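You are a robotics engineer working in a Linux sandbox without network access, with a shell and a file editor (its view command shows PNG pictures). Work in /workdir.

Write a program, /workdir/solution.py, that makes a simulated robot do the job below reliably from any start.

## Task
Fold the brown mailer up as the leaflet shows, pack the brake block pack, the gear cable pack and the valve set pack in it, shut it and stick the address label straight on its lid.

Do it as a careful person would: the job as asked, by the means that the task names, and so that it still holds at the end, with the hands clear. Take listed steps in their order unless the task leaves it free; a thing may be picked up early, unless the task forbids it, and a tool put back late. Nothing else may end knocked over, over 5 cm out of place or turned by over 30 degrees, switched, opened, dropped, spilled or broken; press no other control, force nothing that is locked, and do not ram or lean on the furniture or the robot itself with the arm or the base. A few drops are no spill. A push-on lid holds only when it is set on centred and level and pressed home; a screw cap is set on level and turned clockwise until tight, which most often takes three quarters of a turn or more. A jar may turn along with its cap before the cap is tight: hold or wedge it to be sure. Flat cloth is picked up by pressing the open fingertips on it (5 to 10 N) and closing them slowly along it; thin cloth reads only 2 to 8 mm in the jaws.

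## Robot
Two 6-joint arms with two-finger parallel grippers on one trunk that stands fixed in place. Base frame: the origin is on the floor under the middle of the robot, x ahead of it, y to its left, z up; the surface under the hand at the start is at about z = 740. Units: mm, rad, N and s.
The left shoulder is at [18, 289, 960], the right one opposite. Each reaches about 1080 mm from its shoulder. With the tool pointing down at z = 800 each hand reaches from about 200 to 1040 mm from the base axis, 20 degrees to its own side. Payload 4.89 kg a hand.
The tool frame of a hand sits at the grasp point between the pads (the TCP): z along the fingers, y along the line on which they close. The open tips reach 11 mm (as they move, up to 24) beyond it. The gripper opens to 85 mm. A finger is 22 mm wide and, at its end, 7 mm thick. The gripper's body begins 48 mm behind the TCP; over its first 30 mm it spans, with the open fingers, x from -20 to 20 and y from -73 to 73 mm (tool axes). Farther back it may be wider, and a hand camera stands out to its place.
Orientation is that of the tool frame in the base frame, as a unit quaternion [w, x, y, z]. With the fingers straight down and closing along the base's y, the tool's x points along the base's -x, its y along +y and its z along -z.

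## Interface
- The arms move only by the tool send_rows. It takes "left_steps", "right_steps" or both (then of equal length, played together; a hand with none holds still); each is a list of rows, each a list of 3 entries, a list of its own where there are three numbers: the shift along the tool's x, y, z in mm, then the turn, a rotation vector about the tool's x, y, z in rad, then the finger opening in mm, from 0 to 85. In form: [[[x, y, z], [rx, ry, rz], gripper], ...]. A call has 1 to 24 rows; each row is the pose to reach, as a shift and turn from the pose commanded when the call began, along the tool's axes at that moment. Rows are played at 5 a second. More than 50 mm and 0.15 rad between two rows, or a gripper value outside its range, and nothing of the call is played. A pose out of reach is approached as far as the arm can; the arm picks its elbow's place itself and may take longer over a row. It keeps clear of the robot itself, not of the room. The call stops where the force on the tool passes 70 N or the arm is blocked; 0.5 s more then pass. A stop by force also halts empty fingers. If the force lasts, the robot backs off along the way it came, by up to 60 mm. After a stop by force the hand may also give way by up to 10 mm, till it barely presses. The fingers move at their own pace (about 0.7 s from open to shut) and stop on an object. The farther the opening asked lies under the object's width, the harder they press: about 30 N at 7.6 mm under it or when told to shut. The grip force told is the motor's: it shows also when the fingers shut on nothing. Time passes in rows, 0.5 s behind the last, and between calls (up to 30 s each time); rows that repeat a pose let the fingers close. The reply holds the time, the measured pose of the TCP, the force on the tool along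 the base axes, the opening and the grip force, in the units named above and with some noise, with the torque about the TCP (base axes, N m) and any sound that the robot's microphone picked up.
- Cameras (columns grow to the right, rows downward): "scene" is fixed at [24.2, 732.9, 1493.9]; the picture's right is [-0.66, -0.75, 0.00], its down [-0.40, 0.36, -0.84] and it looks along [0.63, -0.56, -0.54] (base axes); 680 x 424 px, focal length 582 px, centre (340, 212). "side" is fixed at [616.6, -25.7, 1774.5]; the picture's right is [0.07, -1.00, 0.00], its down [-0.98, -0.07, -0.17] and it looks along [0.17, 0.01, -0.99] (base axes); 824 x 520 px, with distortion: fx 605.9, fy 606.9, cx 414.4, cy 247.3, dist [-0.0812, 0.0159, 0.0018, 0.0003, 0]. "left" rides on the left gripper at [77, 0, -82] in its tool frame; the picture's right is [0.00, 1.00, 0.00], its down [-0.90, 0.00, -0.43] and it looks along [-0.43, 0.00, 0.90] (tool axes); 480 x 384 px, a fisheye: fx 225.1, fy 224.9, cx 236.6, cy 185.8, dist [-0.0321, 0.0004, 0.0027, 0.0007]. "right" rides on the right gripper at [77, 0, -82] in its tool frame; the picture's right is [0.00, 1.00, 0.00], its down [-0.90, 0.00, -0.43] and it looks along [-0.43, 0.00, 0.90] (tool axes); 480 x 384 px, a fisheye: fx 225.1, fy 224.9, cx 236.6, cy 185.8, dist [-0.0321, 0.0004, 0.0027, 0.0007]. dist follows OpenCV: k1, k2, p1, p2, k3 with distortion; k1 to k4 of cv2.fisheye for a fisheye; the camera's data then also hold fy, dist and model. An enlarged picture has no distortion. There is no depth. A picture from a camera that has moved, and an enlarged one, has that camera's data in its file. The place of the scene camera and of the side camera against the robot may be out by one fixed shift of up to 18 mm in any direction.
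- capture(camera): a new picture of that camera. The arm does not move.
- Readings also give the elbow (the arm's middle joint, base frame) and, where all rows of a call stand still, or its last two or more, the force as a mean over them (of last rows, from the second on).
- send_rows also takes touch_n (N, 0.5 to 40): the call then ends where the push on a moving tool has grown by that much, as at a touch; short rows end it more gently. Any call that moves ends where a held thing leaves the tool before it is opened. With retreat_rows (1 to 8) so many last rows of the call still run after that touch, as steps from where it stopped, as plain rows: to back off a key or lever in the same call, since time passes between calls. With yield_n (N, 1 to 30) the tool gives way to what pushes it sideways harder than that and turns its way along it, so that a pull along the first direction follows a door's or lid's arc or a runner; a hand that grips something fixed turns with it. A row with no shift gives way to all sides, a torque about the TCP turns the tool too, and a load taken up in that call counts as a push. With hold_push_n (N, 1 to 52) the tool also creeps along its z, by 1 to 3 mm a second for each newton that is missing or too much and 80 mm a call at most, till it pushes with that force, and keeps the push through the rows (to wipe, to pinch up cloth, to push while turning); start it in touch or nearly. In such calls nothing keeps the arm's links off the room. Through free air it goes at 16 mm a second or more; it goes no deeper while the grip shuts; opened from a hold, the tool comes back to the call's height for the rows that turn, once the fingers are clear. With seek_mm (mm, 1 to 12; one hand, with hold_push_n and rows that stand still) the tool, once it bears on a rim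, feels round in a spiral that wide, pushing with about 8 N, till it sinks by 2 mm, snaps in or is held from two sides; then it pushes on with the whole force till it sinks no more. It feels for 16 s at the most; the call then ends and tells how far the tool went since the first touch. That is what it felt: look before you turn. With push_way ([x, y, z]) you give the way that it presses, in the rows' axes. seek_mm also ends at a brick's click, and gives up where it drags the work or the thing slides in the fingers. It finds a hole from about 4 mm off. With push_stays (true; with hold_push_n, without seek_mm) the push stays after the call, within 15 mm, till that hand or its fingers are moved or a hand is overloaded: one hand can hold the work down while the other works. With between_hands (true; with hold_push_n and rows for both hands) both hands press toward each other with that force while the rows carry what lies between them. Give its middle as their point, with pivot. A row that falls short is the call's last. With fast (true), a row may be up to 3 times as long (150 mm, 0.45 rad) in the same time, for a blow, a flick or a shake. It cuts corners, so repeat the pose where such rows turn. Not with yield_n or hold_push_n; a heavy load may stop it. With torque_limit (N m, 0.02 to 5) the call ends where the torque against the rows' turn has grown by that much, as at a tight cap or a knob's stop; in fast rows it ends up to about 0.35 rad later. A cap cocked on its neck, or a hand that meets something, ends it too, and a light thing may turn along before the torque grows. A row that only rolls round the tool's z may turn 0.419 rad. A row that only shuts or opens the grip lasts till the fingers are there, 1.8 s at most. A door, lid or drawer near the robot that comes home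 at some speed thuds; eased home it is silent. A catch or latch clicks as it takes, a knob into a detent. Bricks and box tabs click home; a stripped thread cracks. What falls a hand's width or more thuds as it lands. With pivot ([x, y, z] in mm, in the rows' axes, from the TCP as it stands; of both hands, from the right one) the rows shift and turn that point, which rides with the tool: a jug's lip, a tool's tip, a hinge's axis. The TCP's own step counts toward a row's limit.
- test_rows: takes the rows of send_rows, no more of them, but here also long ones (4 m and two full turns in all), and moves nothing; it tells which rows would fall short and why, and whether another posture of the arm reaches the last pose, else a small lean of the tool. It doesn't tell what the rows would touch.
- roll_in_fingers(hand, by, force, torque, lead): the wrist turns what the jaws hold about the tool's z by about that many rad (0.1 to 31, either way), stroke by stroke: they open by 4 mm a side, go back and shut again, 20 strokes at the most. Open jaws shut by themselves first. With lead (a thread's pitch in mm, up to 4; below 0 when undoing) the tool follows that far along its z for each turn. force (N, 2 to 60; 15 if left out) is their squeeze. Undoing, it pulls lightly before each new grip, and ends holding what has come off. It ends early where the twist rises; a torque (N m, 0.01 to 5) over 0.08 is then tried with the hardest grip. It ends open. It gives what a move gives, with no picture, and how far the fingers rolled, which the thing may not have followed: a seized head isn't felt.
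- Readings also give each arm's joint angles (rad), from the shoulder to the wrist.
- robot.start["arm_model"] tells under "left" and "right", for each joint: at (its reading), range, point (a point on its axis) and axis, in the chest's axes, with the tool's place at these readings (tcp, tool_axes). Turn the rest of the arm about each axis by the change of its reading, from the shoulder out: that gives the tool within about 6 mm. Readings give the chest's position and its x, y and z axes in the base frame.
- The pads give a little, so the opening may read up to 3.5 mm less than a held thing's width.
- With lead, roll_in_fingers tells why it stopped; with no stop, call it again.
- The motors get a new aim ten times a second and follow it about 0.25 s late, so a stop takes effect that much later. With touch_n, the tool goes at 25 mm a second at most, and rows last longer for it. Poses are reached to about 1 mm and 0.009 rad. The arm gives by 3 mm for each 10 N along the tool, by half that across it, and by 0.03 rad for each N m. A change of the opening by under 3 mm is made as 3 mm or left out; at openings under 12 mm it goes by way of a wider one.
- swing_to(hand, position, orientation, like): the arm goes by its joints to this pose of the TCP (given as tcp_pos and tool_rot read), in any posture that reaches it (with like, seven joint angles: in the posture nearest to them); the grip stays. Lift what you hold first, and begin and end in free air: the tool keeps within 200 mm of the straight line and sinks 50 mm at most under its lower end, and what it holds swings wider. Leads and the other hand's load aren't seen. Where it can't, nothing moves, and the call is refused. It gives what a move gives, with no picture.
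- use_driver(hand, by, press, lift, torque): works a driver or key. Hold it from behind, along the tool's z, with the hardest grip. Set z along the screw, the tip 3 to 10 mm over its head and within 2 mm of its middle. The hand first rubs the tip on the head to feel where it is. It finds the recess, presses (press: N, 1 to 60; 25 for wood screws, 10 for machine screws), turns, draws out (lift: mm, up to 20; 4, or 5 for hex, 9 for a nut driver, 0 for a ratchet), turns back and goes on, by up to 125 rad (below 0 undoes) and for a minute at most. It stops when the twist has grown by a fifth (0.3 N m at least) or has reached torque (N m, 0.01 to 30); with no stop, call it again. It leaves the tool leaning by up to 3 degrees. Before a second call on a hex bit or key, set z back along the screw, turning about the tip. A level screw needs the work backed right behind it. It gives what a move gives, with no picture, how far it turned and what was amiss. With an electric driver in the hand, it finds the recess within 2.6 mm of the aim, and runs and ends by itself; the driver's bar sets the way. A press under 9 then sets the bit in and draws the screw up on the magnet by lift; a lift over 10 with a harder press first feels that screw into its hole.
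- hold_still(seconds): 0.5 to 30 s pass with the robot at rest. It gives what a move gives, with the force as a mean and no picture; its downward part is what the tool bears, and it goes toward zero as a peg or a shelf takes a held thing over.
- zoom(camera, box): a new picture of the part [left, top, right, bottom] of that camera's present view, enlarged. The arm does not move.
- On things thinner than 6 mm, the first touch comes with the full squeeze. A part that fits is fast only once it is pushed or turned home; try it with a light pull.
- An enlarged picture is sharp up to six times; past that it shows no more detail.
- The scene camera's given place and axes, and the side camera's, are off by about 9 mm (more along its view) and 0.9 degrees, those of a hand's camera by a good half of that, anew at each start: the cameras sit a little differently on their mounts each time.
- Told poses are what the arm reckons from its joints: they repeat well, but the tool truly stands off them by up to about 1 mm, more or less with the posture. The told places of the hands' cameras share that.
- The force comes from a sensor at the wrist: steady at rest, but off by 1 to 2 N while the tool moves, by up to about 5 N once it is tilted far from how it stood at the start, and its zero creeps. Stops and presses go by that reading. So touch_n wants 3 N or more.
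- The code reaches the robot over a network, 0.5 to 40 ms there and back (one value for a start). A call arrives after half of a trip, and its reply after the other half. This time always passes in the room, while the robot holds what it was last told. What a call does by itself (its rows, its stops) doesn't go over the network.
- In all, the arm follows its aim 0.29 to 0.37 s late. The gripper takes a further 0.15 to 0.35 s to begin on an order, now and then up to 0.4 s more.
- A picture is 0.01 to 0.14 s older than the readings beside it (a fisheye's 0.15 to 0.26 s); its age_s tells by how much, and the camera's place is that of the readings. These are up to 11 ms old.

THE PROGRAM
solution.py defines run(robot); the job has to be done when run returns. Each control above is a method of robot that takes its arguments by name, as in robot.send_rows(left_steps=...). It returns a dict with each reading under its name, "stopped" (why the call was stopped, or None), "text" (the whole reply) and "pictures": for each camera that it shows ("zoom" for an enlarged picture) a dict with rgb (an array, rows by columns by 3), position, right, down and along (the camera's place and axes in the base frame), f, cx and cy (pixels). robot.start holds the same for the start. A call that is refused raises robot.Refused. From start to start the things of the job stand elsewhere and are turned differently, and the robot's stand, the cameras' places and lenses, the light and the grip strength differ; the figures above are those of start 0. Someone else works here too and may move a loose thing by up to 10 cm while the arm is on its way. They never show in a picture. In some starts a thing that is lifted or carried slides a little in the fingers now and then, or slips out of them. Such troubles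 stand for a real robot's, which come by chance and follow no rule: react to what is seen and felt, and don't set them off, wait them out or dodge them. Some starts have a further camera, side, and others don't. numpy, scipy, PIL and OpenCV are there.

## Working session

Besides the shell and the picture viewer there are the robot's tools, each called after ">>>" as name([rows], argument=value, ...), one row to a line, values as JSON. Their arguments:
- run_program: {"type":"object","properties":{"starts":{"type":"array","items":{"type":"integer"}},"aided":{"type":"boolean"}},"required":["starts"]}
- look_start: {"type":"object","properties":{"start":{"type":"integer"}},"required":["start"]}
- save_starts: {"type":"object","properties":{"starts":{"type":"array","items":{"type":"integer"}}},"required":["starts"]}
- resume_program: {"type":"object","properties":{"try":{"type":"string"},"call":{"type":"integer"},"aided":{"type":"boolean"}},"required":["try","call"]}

Start 0 reads:
time_s: 0.0
left_tcp_pos: [597.0, 106.8, 989.7]
left_tool_rot: [0.0, 0.0, 1.0, 0.0]
left_contact_force: [0.0, 0.0, 0.0]
left_ft_torque: [0.0, 0.0, 0.0]
left_grip_width: 85.3
left_finger_force: 0.0
left_joint angles: [0.311, 0.328, 0.0, 1.581, 1.909, 1.571, 0.311]
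left_elbow: [189.0, 370.9, 1362.1]
right_tcp_pos: [640.1, -462.2, 1043.4]
right_tool_rot: [0.001, 0.001, 1.0, 0.0]
right_contact_force: [0.0, 0.0, 0.0]
right_ft_torque: [0.0, 0.0, 0.0]
right_grip_width: 85.3
right_finger_force: 0.1
right_joint angles: [-0.305, 0.201, 0.0, 1.604, 1.806, 1.571, -0.304]
right_elbow: [142.9, -438.8, 1375.9]
chest position: [0.1, 0.0, 960.1]
chest axes: [[1.0, -0.0004, 0.0], [0.0004, 1.0, 0.0], [0.0, 0.0, 1.0]]
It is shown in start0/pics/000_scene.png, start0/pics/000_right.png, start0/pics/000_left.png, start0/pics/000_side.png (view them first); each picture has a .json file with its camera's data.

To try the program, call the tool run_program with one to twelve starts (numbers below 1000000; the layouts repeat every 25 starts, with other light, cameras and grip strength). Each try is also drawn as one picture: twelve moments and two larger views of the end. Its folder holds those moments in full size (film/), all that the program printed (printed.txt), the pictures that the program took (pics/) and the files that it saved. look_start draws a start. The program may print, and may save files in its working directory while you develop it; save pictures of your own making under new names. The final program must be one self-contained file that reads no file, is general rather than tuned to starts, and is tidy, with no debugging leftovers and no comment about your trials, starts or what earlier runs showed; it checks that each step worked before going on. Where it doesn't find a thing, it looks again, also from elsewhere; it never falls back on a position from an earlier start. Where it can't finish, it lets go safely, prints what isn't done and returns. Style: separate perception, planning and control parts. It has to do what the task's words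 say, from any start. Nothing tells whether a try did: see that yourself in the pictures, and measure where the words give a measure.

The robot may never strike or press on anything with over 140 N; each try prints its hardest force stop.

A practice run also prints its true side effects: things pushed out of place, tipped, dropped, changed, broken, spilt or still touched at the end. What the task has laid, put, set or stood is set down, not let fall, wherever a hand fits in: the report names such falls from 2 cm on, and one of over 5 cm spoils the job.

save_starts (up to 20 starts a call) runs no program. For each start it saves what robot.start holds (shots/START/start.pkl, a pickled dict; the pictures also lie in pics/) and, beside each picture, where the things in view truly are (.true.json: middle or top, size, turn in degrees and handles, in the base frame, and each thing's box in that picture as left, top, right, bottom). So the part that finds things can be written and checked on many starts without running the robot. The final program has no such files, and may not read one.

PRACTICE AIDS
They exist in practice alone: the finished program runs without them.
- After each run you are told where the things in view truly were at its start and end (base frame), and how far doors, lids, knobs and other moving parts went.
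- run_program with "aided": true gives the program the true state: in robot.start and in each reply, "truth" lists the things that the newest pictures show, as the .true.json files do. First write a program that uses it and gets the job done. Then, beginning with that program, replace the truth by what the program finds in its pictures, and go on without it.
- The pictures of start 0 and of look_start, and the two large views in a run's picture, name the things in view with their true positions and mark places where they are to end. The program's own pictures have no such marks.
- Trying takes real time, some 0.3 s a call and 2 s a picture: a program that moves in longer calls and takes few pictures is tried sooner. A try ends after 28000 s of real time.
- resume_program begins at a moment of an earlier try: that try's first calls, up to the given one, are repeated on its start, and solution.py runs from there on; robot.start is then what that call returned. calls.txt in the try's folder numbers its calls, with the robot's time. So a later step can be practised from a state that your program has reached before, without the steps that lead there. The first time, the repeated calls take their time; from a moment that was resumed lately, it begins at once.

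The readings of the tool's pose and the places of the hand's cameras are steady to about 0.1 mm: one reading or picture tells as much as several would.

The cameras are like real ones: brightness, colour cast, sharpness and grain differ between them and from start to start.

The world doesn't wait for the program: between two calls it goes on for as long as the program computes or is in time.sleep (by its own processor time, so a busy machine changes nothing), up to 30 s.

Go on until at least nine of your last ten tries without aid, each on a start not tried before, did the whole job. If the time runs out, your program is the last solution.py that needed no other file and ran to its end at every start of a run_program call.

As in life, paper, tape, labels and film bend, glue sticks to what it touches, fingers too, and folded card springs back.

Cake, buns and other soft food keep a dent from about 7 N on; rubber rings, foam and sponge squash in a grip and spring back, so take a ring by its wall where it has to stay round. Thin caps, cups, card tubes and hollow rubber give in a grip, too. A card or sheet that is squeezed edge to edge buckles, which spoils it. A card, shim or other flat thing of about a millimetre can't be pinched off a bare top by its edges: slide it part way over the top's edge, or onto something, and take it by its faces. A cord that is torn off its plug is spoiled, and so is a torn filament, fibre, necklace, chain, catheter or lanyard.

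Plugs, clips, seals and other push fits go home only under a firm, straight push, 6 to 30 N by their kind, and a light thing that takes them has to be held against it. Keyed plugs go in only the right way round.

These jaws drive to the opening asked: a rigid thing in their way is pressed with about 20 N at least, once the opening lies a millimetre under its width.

```bash
cd /workdir; ls -laR . | head -60; nproc; free -g; python3 --version
```

```text
.:
total 16
drwxr-xr-x  4 agent agent 4096 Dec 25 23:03 .
drwxr-xr-x 22 root  root  4096 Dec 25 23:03 ..
drwxr-xr-x  2 agent agent 4096 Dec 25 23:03 pics
drwxr-xr-x  3 agent agent 4096 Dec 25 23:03 start0

./pics:
total 8
drwxr-xr-x 2 agent agent 4096 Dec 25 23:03 .
drwxr-xr-x 4 agent agent 4096 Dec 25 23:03 ..

./start0:
total 12
drwxr-xr-x 3 agent agent 4096 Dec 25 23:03 .
drwxr-xr-x 4 agent agent 4096 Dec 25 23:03 ..
drwxr-xr-x 2 agent agent 4096 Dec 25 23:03 pics

./start0/pics:
total 1556
drwxr-xr-x 2 agent agent   4096 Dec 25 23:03 .
drwxr-xr-x 3 agent agent   4096 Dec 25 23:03 ..
-rw-r--r-- 1 agent agent    269 Jan  1  1970 000_left.json
-rw-r--r-- 1 agent agent 295017 Jan  1  1970 000_left.png
-rw-r--r-- 1 agent agent    271 Jan  1  1970 000_right.json
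-rw-r--r-- 1 agent agent 284739 Jan  1  1970 000_right.png
-rw-r--r-- 1 agent agent    194 Jan  1  1970 000_scene.json
-rw-r--r-- 1 agent agent 398292 Jan  1  1970 000_scene.png
-rw-r--r-- 1 agent agent    274 Jan  1  1970 000_side.json
-rw-r--r-- 1 agent agent 580017 Jan  1  1970 000_side.png
2
               total        used        free      shared  buff/cache   available
Mem:               3           0           3           0           0           3
Swap:              0           0           0
Python 3.13.15
```

View /workdir/start0/pics/000_scene.png

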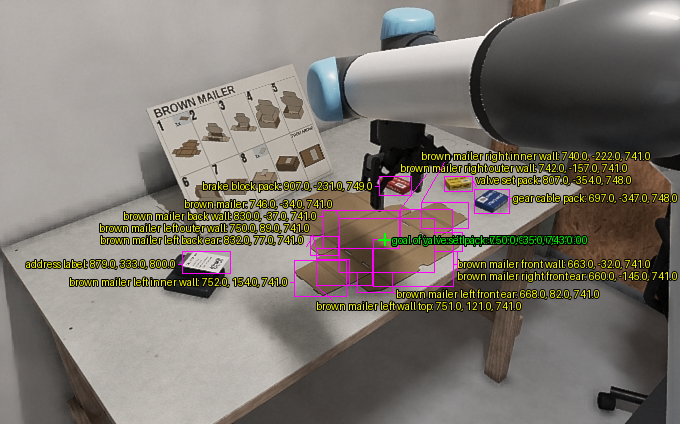

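View /workdir/start0/pics/000_side.png

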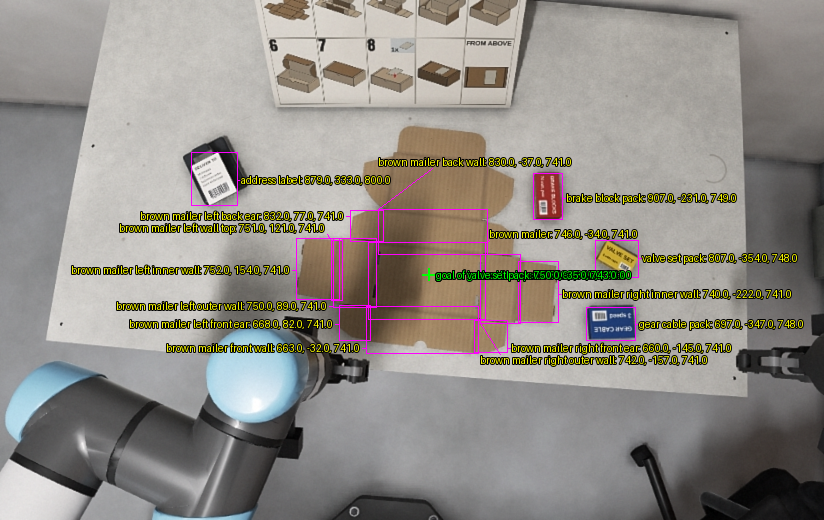

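View /workdir/start0/pics/000_left.png

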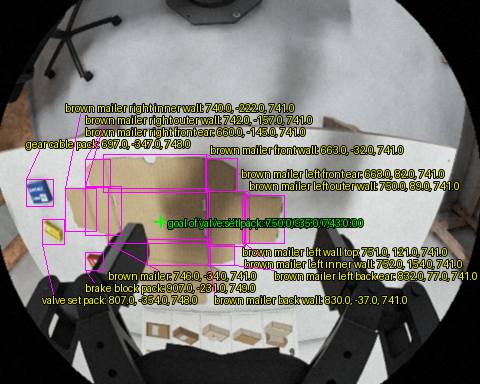

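View /workdir/start0/pics/000_right.png

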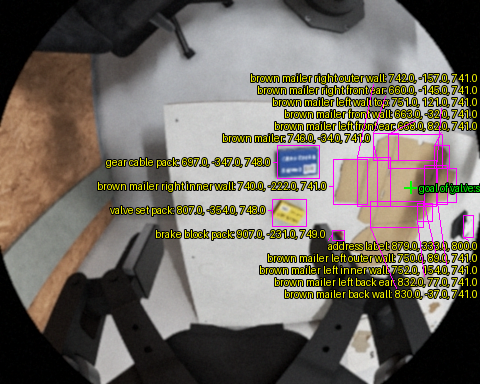

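>>> save_starts(starts=[0,1,2,3,4,5,6,7,8,9,10,11,12,13,14,15,16,17,18,19])

```text
shots/0: start.pkl, pics/000_scene.true.json, pics/000_right.true.json, pics/000_left.true.json, pics/000_side.true.json
shots/1: start.pkl, pics/000_scene.true.json, pics/000_right.true.json, pics/000_left.true.json, pics/000_side.true.json
shots/2: start.pkl, pics/000_scene.true.json, pics/000_right.true.json, pics/000_left.true.json, pics/000_side.true.json
shots/3: start.pkl, pics/000_scene.true.json, pics/000_right.true.json, pics/000_left.true.json, pics/000_side.true.json
shots/4: start.pkl, pics/000_scene.true.json, pics/000_right.true.json, pics/000_left.true.json, pics/000_side.true.json
shots/5: start.pkl, pics/000_scene.true.json, pics/000_right.true.json, pics/000_left.true.json, pics/000_side.true.json
shots/6: start.pkl, pics/000_scene.true.json, pics/000_right.true.json, pics/000_left.true.json, pics/000_side.true.json
shots/7: start.pkl, pics/000_scene.true.json, pics/000_right.true.json, pics/000_left.true.json, pics/000_side.true.json
shots/8: start.pkl, pics/000_scene.true.json, pics/000_right.true.json, pics/000_left.true.json, pics/000_side.true.json
shots/9: start.pkl, pics/000_scene.true.json, pics/000_right.true.json, pics/000_left.true.json, pics/000_side.true.json
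shots/10: start.pkl, pics/000_scene.true.json, pics/000_right.true.json, pics/000_left.true.json, pics/000_side.true.json
shots/11: start.pkl, pics/000_scene.true.json, pics/000_right.true.json, pics/000_left.true.json, pics/000_side.true.json
shots/12: start.pkl, pics/000_scene.true.json, pics/000_right.true.json, pics/000_left.true.json, pics/000_side.true.json
shots/13: start.pkl, pics/000_scene.true.json, pics/000_right.true.json, pics/000_left.true.json, pics/000_side.true.json
shots/14: start.pkl, pics/000_scene.true.json, pics/000_right.true.json, pics/000_left.true.json, pics/000_side.true.json
shots/15: start.pkl, pics/000_scene.true.json, pics/000_right.true.json, pics/000_left.true.json, pics/000_side.true.json
shots/16: start.pkl, pics/000_scene.true.json, pics/000_right.true.json, pics/000_left.true.json, pics/000_side.true.json
shots/17: start.pkl, pics/000_scene.true.json, pics/000_right.true.json, pics/000_left.true.json, pics/000_side.true.json
shots/18: start.pkl, pics/000_scene.true.json, pics/000_right.true.json, pics/000_left.true.json, pics/000_side.true.json
shots/19: start.pkl, pics/000_scene.true.json, pics/000_right.true.json, pics/000_left.true.json, pics/000_side.true.json
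```

```bash
cd /workdir; cat start0/pics/*.json; cat > solution.py <<'EOF'
import numpy as np
from PIL import Image
def run(robot):
    print({k:(v if k not in('pictures',) else list(v)) for k,v in robot.start.items()})
    r=robot.zoom(camera="scene", box=[140,55,340,205])
    print(r['text'])
    print({k:v for k,v in r['pictures']['zoom'].items() if k!='rgb'}, r['pictures']['zoom']['rgb'].shape)
    r=robot.zoom(camera="scene", box=[145,85,245,160])
    r=robot.zoom(camera="scene", box=[225,60,325,135])
    r=robot.zoom(camera="scene", box=[165,135,265,210])
    r=robot.zoom(camera="scene", box=[245,110,345,185])
    r=robot.zoom(camera="side", box=[255,0,400,110])
    r=robot.zoom(camera="side", box=[390,0,535,110])
    r=robot.zoom(camera="side", box=[280,115,580,365])
    r=robot.zoom(camera="side", box=[160,125,280,215])
    r=robot.zoom(camera="scene", box=[150,235,250,310])
    r=robot.zoom(camera="scene", box=[285,165,525,305])
EOF
```

```text
{"position": [520.2, 106.3, 1070.7], "right": [0.0004, 1.0, -0.0001], "down": [0.903, -0.0003, 0.4296], "along": [0.4296, -0.0003, -0.903], "f": 225.1, "cx": 236.6, "cy": 185.8, "fy": 224.9, "dist": [-0.0321, 0.0004, 0.0027, 0.0007], "model": "fisheye", "age_s": 0.232}{"position": [562.9, -462.2, 1124.8], "right": [0.0018, 1.0, 0.0001], "down": [0.9026, -0.0016, 0.4306], "along": [0.4306, -0.0007, -0.9026], "f": 225.1, "cx": 236.6, "cy": 185.8, "fy": 224.9, "dist": [-0.0321, 0.0004, 0.0027, 0.0007], "model": "fisheye", "age_s": 0.251}{"position": [24.2, 732.9, 1493.9], "right": [-0.664, -0.7478, 0.0], "down": [-0.4012, 0.3563, -0.8438], "along": [0.631, -0.5603, -0.5366], "f": 582.5, "cx": 340.0, "cy": 212.0, "age_s": 0.088}{"position": [616.6, -25.7, 1774.5], "right": [0.0735, -0.9973, 0.0], "down": [-0.9828, -0.0725,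 -0.1697], "along": [0.1693, 0.0125, -0.9855], "f": 605.9, "cx": 414.4, "cy": 247.3, "fy": 606.9, "dist": [-0.0812, 0.0159, 0.0018, 0.0003, 0], "model": "radial", "age_s": 0.069}
```

>>> run_program(starts=[0])

```text
start 0: the program ran to its end; ended at 0 s after 11 calls; force stops 0; side effects: none; picture: runs/002_start0/film.png
truly, at the start (base frame, mm): brown mailer middle [746.0, -34.0, 741.0], turned -92.0 degrees; brake block pack middle [907.0, -231.0, 749.0], turned -174.0 degrees; brown mailer inside top [750.0, -35.0, 743.0], turned -92.0 degrees; gear cable pack middle [697.0, -347.0, 748.0], turned 96.0 degrees; valve set pack middle [807.0, -354.0, 748.0], turned -116.0 degrees; address label middle [879.0, 333.0, 800.0], turned -57.0 degrees; brown mailer left front ear middle [668.0, 82.0, 741.0], turned to -0.0 degrees (shut 90.0, open 0.0); brown mailer front wall middle [663.0, -32.0, 741.0], turned to 0.0 degrees (shut 90.0, open 0.0); brown mailer left outer wall middle [750.0, 89.0, 741.0], turned to -0.0 degrees (shut 90.0, open 0.0); brown mailer left wall top middle [751.0, 121.0, 741.0], turned to 0.0 degrees (shut 90.0, open 0.0); brown mailer left inner wall middle [752.0, 154.0, 741.0], turned to 0.0 degrees (shut 90.0, open 0.0); brown mailer left back ear middle [832.0, 77.0, 741.0], turned to 0.0 degrees (shut 90.0, open 0.0); brown mailer right front ear middle [660.0, -145.0, 741.0], turned to -0.0 degrees (shut 90.0, open 0.0); brown mailer back wall middle [830.0, -37.0, 741.0], turned to -0.0 degrees (shut 90.0, open 0.0); brown mailer right outer wall middle [742.0, -157.0, 741.0], turned to -0.0 degrees (shut 90.0, open 0.0); brown mailer right inner wall middle [740.0, -222.0, 741.0], turned to 0.0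 degrees (shut 90.0, open 0.0)
truly, at the end (base frame, mm): brown mailer middle [746.0, -34.0, 741.0], turned -92.0 degrees; brake block pack middle [907.0, -231.0, 749.0], turned -174.0 degrees; brown mailer inside top [750.0, -35.0, 743.0], turned -92.0 degrees; gear cable pack middle [697.0, -347.0, 748.0], turned 96.0 degrees; valve set pack middle [807.0, -354.0, 748.0], turned -116.0 degrees; address label middle [879.0, 333.0, 800.0], turned -57.0 degrees; brown mailer left front ear middle [668.0, 82.0, 741.0], turned to -0.0 degrees (shut 90.0, open 0.0); brown mailer front wall middle [663.0, -32.0, 741.0], turned to 0.0 degrees (shut 90.0, open 0.0); brown mailer left outer wall middle [750.0, 89.0, 741.0], turned to -0.0 degrees (shut 90.0, open 0.0); brown mailer left wall top middle [751.0, 121.0, 741.0], turned to 0.0 degrees (shut 90.0, open 0.0); brown mailer left inner wall middle [752.0, 154.0, 741.0], turned to 0.0 degrees (shut 90.0, open 0.0); brown mailer left back ear middle [832.0, 77.0, 741.0], turned to 0.0 degrees (shut 90.0, open 0.0); brown mailer right front ear middle [660.0, -145.0, 741.0], turned to -0.0 degrees (shut 90.0, open 0.0); brown mailer back wall middle [830.0, -37.0, 741.0], turned to -0.0 degrees (shut 90.0, open 0.0); brown mailer right outer wall middle [742.0, -157.0, 741.0], turned to -0.0 degrees (shut 90.0, open 0.0); brown mailer right inner wall middle [740.0, -222.0, 741.0], turned to 0.0 degrees (shut 90.0, open 0.0)
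truly, parts that move: brown mailer left front ear turns from 90 (shut) to 0 (open) degrees: -0 at the start, -0 to -0 on the way, -0 at the end; brown mailer front wall turns from 90 (shut) to 0 (open) degrees: 0 at the start, 0 to 0 on the way, 0 at the end; brown mailer left outer wall turns from 90 (shut) to 0 (open) degrees: -0 at the start, -0 to -0 on the way, -0 at the end; brown mailer left wall top turns from 90 (shut) to 0 (open) degrees: 0 at the start, 0 to 0 on the way, 0 at the end; brown mailer left inner wall turns from 90 (shut) to 0 (open) degrees: 0 at the start, 0 to 0 on the way, 0 at the end; brown mailer left back ear turns from 90 (shut) to 0 (open) degrees: 0 at the start, 0 to 0 on the way, 0 at the end; brown mailer right front ear turns from 90 (shut) to 0 (open) degrees: -0 at the start, -0 to -0 on the way, -0 at the end; brown mailer back wall turns from 90 (shut) to 0 (open) degrees: -0 at the start, -0 to -0 on the way, -0 at the end
0, 1.0, 0.0], 'left_contact_force': [0.0, 0.0, 0.0], 'left_ft_torque': [0.0, 0.0, 0.0], 'left_grip_width': 85.3, 'left_finger_force': 0.0, 'left_joint angles': [0.311, 0.328, 0.0, 1.581, 1.909, 1.571, 0.311], 'left_elbow': [189.0, 370.9, 1362.1], 'right_tcp_pos': [640.1, -462.2, 1043.4], 'right_tool_rot': [0.001, 0.001, 1.0, 0.0], 'right_contact_force': [0.0, 0.0, 0.0], 'right_ft_torque': [0.0, 0.0, 0.0], 'right_grip_width': 85.3, 'right_finger_force': 0.1, 'right_joint angles': [-0.305, 0.201, 0.0, 1.604, 1.806, 1.571, -0.304], 'right_elbow': [142.9, -438.8, 1375.9], 'chest position': [0.1, 0.0, 960.1], 'chest axes': [[1.0, -0.0004, 0.0], [0.0004, 1.0, 0.0], [0.0, 0.0, 1.0]], 'pictures': ['scene', 'right', 'left', 'side'], 'arm_model': {'left': {'at': [0.31067, 0.32865, 0.0, 1.58127, 1.91009, 1.57062, 0.31032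], 'range': [[-2.96706, 2.96706], [-1.65806, 1.95477], [0.0, 0.0], [0.03491, 2.86234], [-1.15192, 4.76475], [-2.96706, 2.96706], [-3.05433, 3.05433]], 'point': [[60.0, 420.0, 0.0], [17.8, 288.6, 0.0], [17.8, 288.6, 0.0], [188.4, 371.4, 402.3], [540.4, 258.4, 271.9], [501.6, 137.5, 271.9], [596.8, 106.9, 171.9]], 'axis': [[0.0, 0.0, -1.0], [0.3057, 0.9521, 0.0], [0.0, 0.0, 0.0], [0.3057, 0.9521, 0.0], [-0.3057, -0.9521, 0.0], [0.9521, -0.3057, 0.0001], [0.0, 0.0002, 1.0]], 'slides': [False, False, False, False, False, False, False], 'tcp': [596.8, 106.9, 29.8], 'tool_axes': [[-1.0, 0.0002, 0.0], [0.0002, 1.0, -0.0002], [0.0, -0.0002, -1.0]]}, 'right': {'at': [-0.30473, 0.20054, 0.0, 1.60483, 1.80642, 1.57045, -0.30316], 'range': [[-2.96706, 2.96706], [-1.65806, 1.95477], [0.0, 0.0], [0.03491, 2.86234], [-1.15192, 4.76475], [-2.96706, 2.96706], [-3.05433, 3.05433]], 'point': [[60.0, -420.0, 0.0], [101.4, -288.4, 0.0], [101.4, -288.4, 0.0], [142.9, -438.7, 416.5], [506.6, -553.1, 325.4], [544.7, -431.9, 325.4], [640.2, -461.9, 225.5]], 'axis': [[0.0, 0.0, 1.0], [0.3, 0.9539, 0.0], [0.0, 0.0, 0.0], [0.3, 0.9539, 0.0], [-0.3, -0.9539, 0.0], [-0.9539, 0.3, -0.0011], [0.0012, 0.0001, -1.0]], 'slides': [False, False, False, False, False, False, False], 'tcp': [640.4, -461.9, 83.4], 'tool_axes': [[-1.0, 0.0016, -0.0012], [0.0016, 1.0, 0.0001], [0.0012, 0.0001, -1.0]]}}}
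2.83 times; it has an f, cx and cy of its own
{'position': array([  24.2,  732.9, 1493.9]), 'right': array([-0.664 , -0.7478,  0.    ]), 'down': array([-0.4012,  0.3563, -0.8438]), 'along': array([ 0.631 , -0.5603, -0.5366]), 'f': 1646.4, 'cx': 622.7, 'cy': 443.8, 'age_s': 0.061} (424, 680, 3)
```

>>> save_starts(starts=[20,21,22,23,24])

```text
shots/20: start.pkl, pics/000_scene.true.json, pics/000_right.true.json, pics/000_left.true.json, pics/000_side.true.json
shots/21: start.pkl, pics/000_scene.true.json, pics/000_right.true.json, pics/000_left.true.json, pics/000_side.true.json
shots/22: start.pkl, pics/000_scene.true.json, pics/000_right.true.json, pics/000_left.true.json, pics/000_side.true.json
shots/23: start.pkl, pics/000_scene.true.json, pics/000_right.true.json, pics/000_left.true.json, pics/000_side.true.json
shots/24: start.pkl, pics/000_scene.true.json, pics/000_right.true.json, pics/000_left.true.json, pics/000_side.true.json
```

```bash
cd /workdir; ls shots/0 shots/0/pics; cat shots/0/pics/000_side.true.json
```

```text
shots/0:
pics
start.pkl

shots/0/pics:
000_left.json
000_left.png
000_left.true.json
000_right.json
000_right.png
000_right.true.json
000_scene.json
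000_scene.png
000_scene.true.json
000_side.json
000_side.png
000_side.true.json
{"time_s": 0.0, "things": [{"name": "brown mailer", "centre": [746.0, -34.0, 741.0], "size": [186.0, 108.0, 3.0], "yaw": -92.0, "tilt": 0, "foot_top_z": [740.0, 743.0], "box": [368, 242, 485, 319]}, {"name": "brake block pack", "centre": [907.0, -231.0, 749.0], "size": [78.0, 42.0, 18.0], "yaw": -174.0, "tilt": 0, "foot_top_z": [740.0, 758.0], "box": [533, 173, 562, 219]}, {"name": "brown mailer inside", "top": [750.0, -35.0, 743.0], "size": [142.0, 81.0], "yaw": -92.0}, {"name": "gear cable pack", "centre": [697.0, -347.0, 748.0], "size": [75.0, 52.0, 16.0], "yaw": 96.0, "tilt": 0, "foot_top_z": [740.0, 756.0], "box": [586, 307, 635, 340]}, {"name": "valve set pack", "centre": [807.0, -354.0, 748.0], "size": [60.0, 36.0, 17.0], "yaw": -116.0, "tilt": 0, "foot_top_z": [740.0, 757.0], "box": [595, 240, 638, 277]}, {"name": "address label", "centre": [879.0, 333.0, 800.0], "size": [50.0, 76.0, 0.0], "yaw": -57.0, "tilt": 0, "foot_top_z": [800.0, 801.0], "box": [191, 152, 237, 205]}, {"name": "brown mailer left front ear", "centre": [668.0, 82.0, 741.0], "handles": [[672.0, 100.0, 741.0]], "moves": "turns", "axis": [1.0, -0.03, 0.0], "pivot": [665.0, 58.0, 741.0], "now": -0.0, "shut_open": [90.0, 0.0], "box": [339, 305, 370, 340]}, {"name": "brown mailer front wall", "centre": [663.0, -32.0, 741.0], "moves": "turns", "axis": [0.03, 1.0, 0.0], "pivot": [692.0, -33.0, 741.0], "now": 0.0, "shut_open": [90.0, 0.0], "box": [366, 306, 478, 353]}, {"name": "brown mailer left outer wall", "centre": [750.0, 89.0, 741.0], "moves": "turns", "axis": [1.0, -0.03, 0.0], "pivot": [749.0, 59.0, 741.0], "now": -0.0, "shut_open": [90.0, 0.0], "box": [333, 238, 376, 307]}, {"name": "brown mailer left wall top", "centre":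 [751.0, 121.0, 741.0], "moves": "turns", "axis": [1.0, -0.03, 0.0], "pivot": [751.0, 118.0, 741.0], "now": 0.0, "shut_open": [90.0, 0.0], "box": [331, 240, 342, 300]}, {"name": "brown mailer left inner wall", "centre": [752.0, 154.0, 741.0], "handles": [[753.0, 175.0, 741.0]], "moves": "turns", "axis": [1.0, -0.03, 0.0], "pivot": [751.0, 125.0, 741.0], "now": 0.0, "shut_open": [90.0, 0.0], "box": [296, 238, 339, 299]}, {"name": "brown mailer left back ear", "centre": [832.0, 77.0, 741.0], "handles": [[828.0, 95.0, 741.0]], "moves": "turns", "axis": [1.0, -0.03, 0.0], "pivot": [833.0, 53.0, 741.0], "now": 0.0, "shut_open": [90.0, 0.0], "box": [350, 210, 383, 241]}, {"name": "brown mailer right front ear", "centre": [660.0, -145.0, 741.0], "handles": [[663.0, -164.0, 741.0]], "moves": "turns", "axis": [-1.0, 0.03, 0.0], "pivot": [659.0, -122.0, 741.0], "now": -0.0, "shut_open": [90.0, 0.0], "box": [474, 320, 507, 352]}, {"name": "brown mailer back wall", "centre": [830.0, -37.0, 741.0], "moves": "turns", "axis": [-0.03, -1.0, 0.0], "pivot": [800.0, -36.0, 741.0], "now": -0.0, "shut_open": [90.0, 0.0], "box": [378, 209, 487, 254]}, {"name": "brown mailer right outer wall", "centre": [742.0, -157.0, 741.0], "moves": "turns", "axis": [-1.0, 0.03, 0.0], "pivot": [743.0, -128.0, 741.0], "now": -0.0, "shut_open": [90.0, 0.0], "box": [480, 254, 520, 323]}, {"name": "brown mailer right inner wall", "centre": [740.0, -222.0, 741.0], "handles": [[739.0, -244.0, 741.0]], "moves": "turns", "axis": [-1.0, 0.03, 0.0], "pivot": [741.0, -193.0, 741.0], "now": 0.0, "shut_open": [90.0, 0.0], "box": [518, 261, 558, 322]}]}
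```

```bash
cd /workdir; ls -R runs | head -60; cat runs/002_start0/calls.txt
```

```text
runs:
002_start0

runs/002_start0:
calls.txt
film
film.png
pics
printed.txt
solution.py

runs/002_start0/film:
00_0s.png
01_0s.png
02_0s.png
03_0s.png
04_0s.png
05_0s.png
06_0s.png
07_0s.png
08_0s.png
09_0s.png
10_0s.png
11_0s.png

runs/002_start0/pics:
000_left.json
000_left.png
000_right.json
000_right.png
000_scene.json
000_scene.png
000_side.json
000_side.png
001_zoom.json
001_zoom.png
002_zoom.json
002_zoom.png
003_zoom.json
003_zoom.png
004_zoom.json
004_zoom.png
005_zoom.json
005_zoom.png
006_zoom.json
006_zoom.png
007_zoom.json
007_zoom.png
008_zoom.json
008_zoom.png
009_zoom.json
009_zoom.png
010_zoom.json
010_zoom.png
011_zoom.json
011_zoom.png
1 0.0 s zoom
2 0.1 s zoom
3 0.1 s zoom
4 0.1 s zoom
5 0.2 s zoom
6 0.2 s zoom
7 0.2 s zoom
8 0.2 s zoom
9 0.3 s zoom
10 0.3 s zoom
11 0.3 s zoom
```

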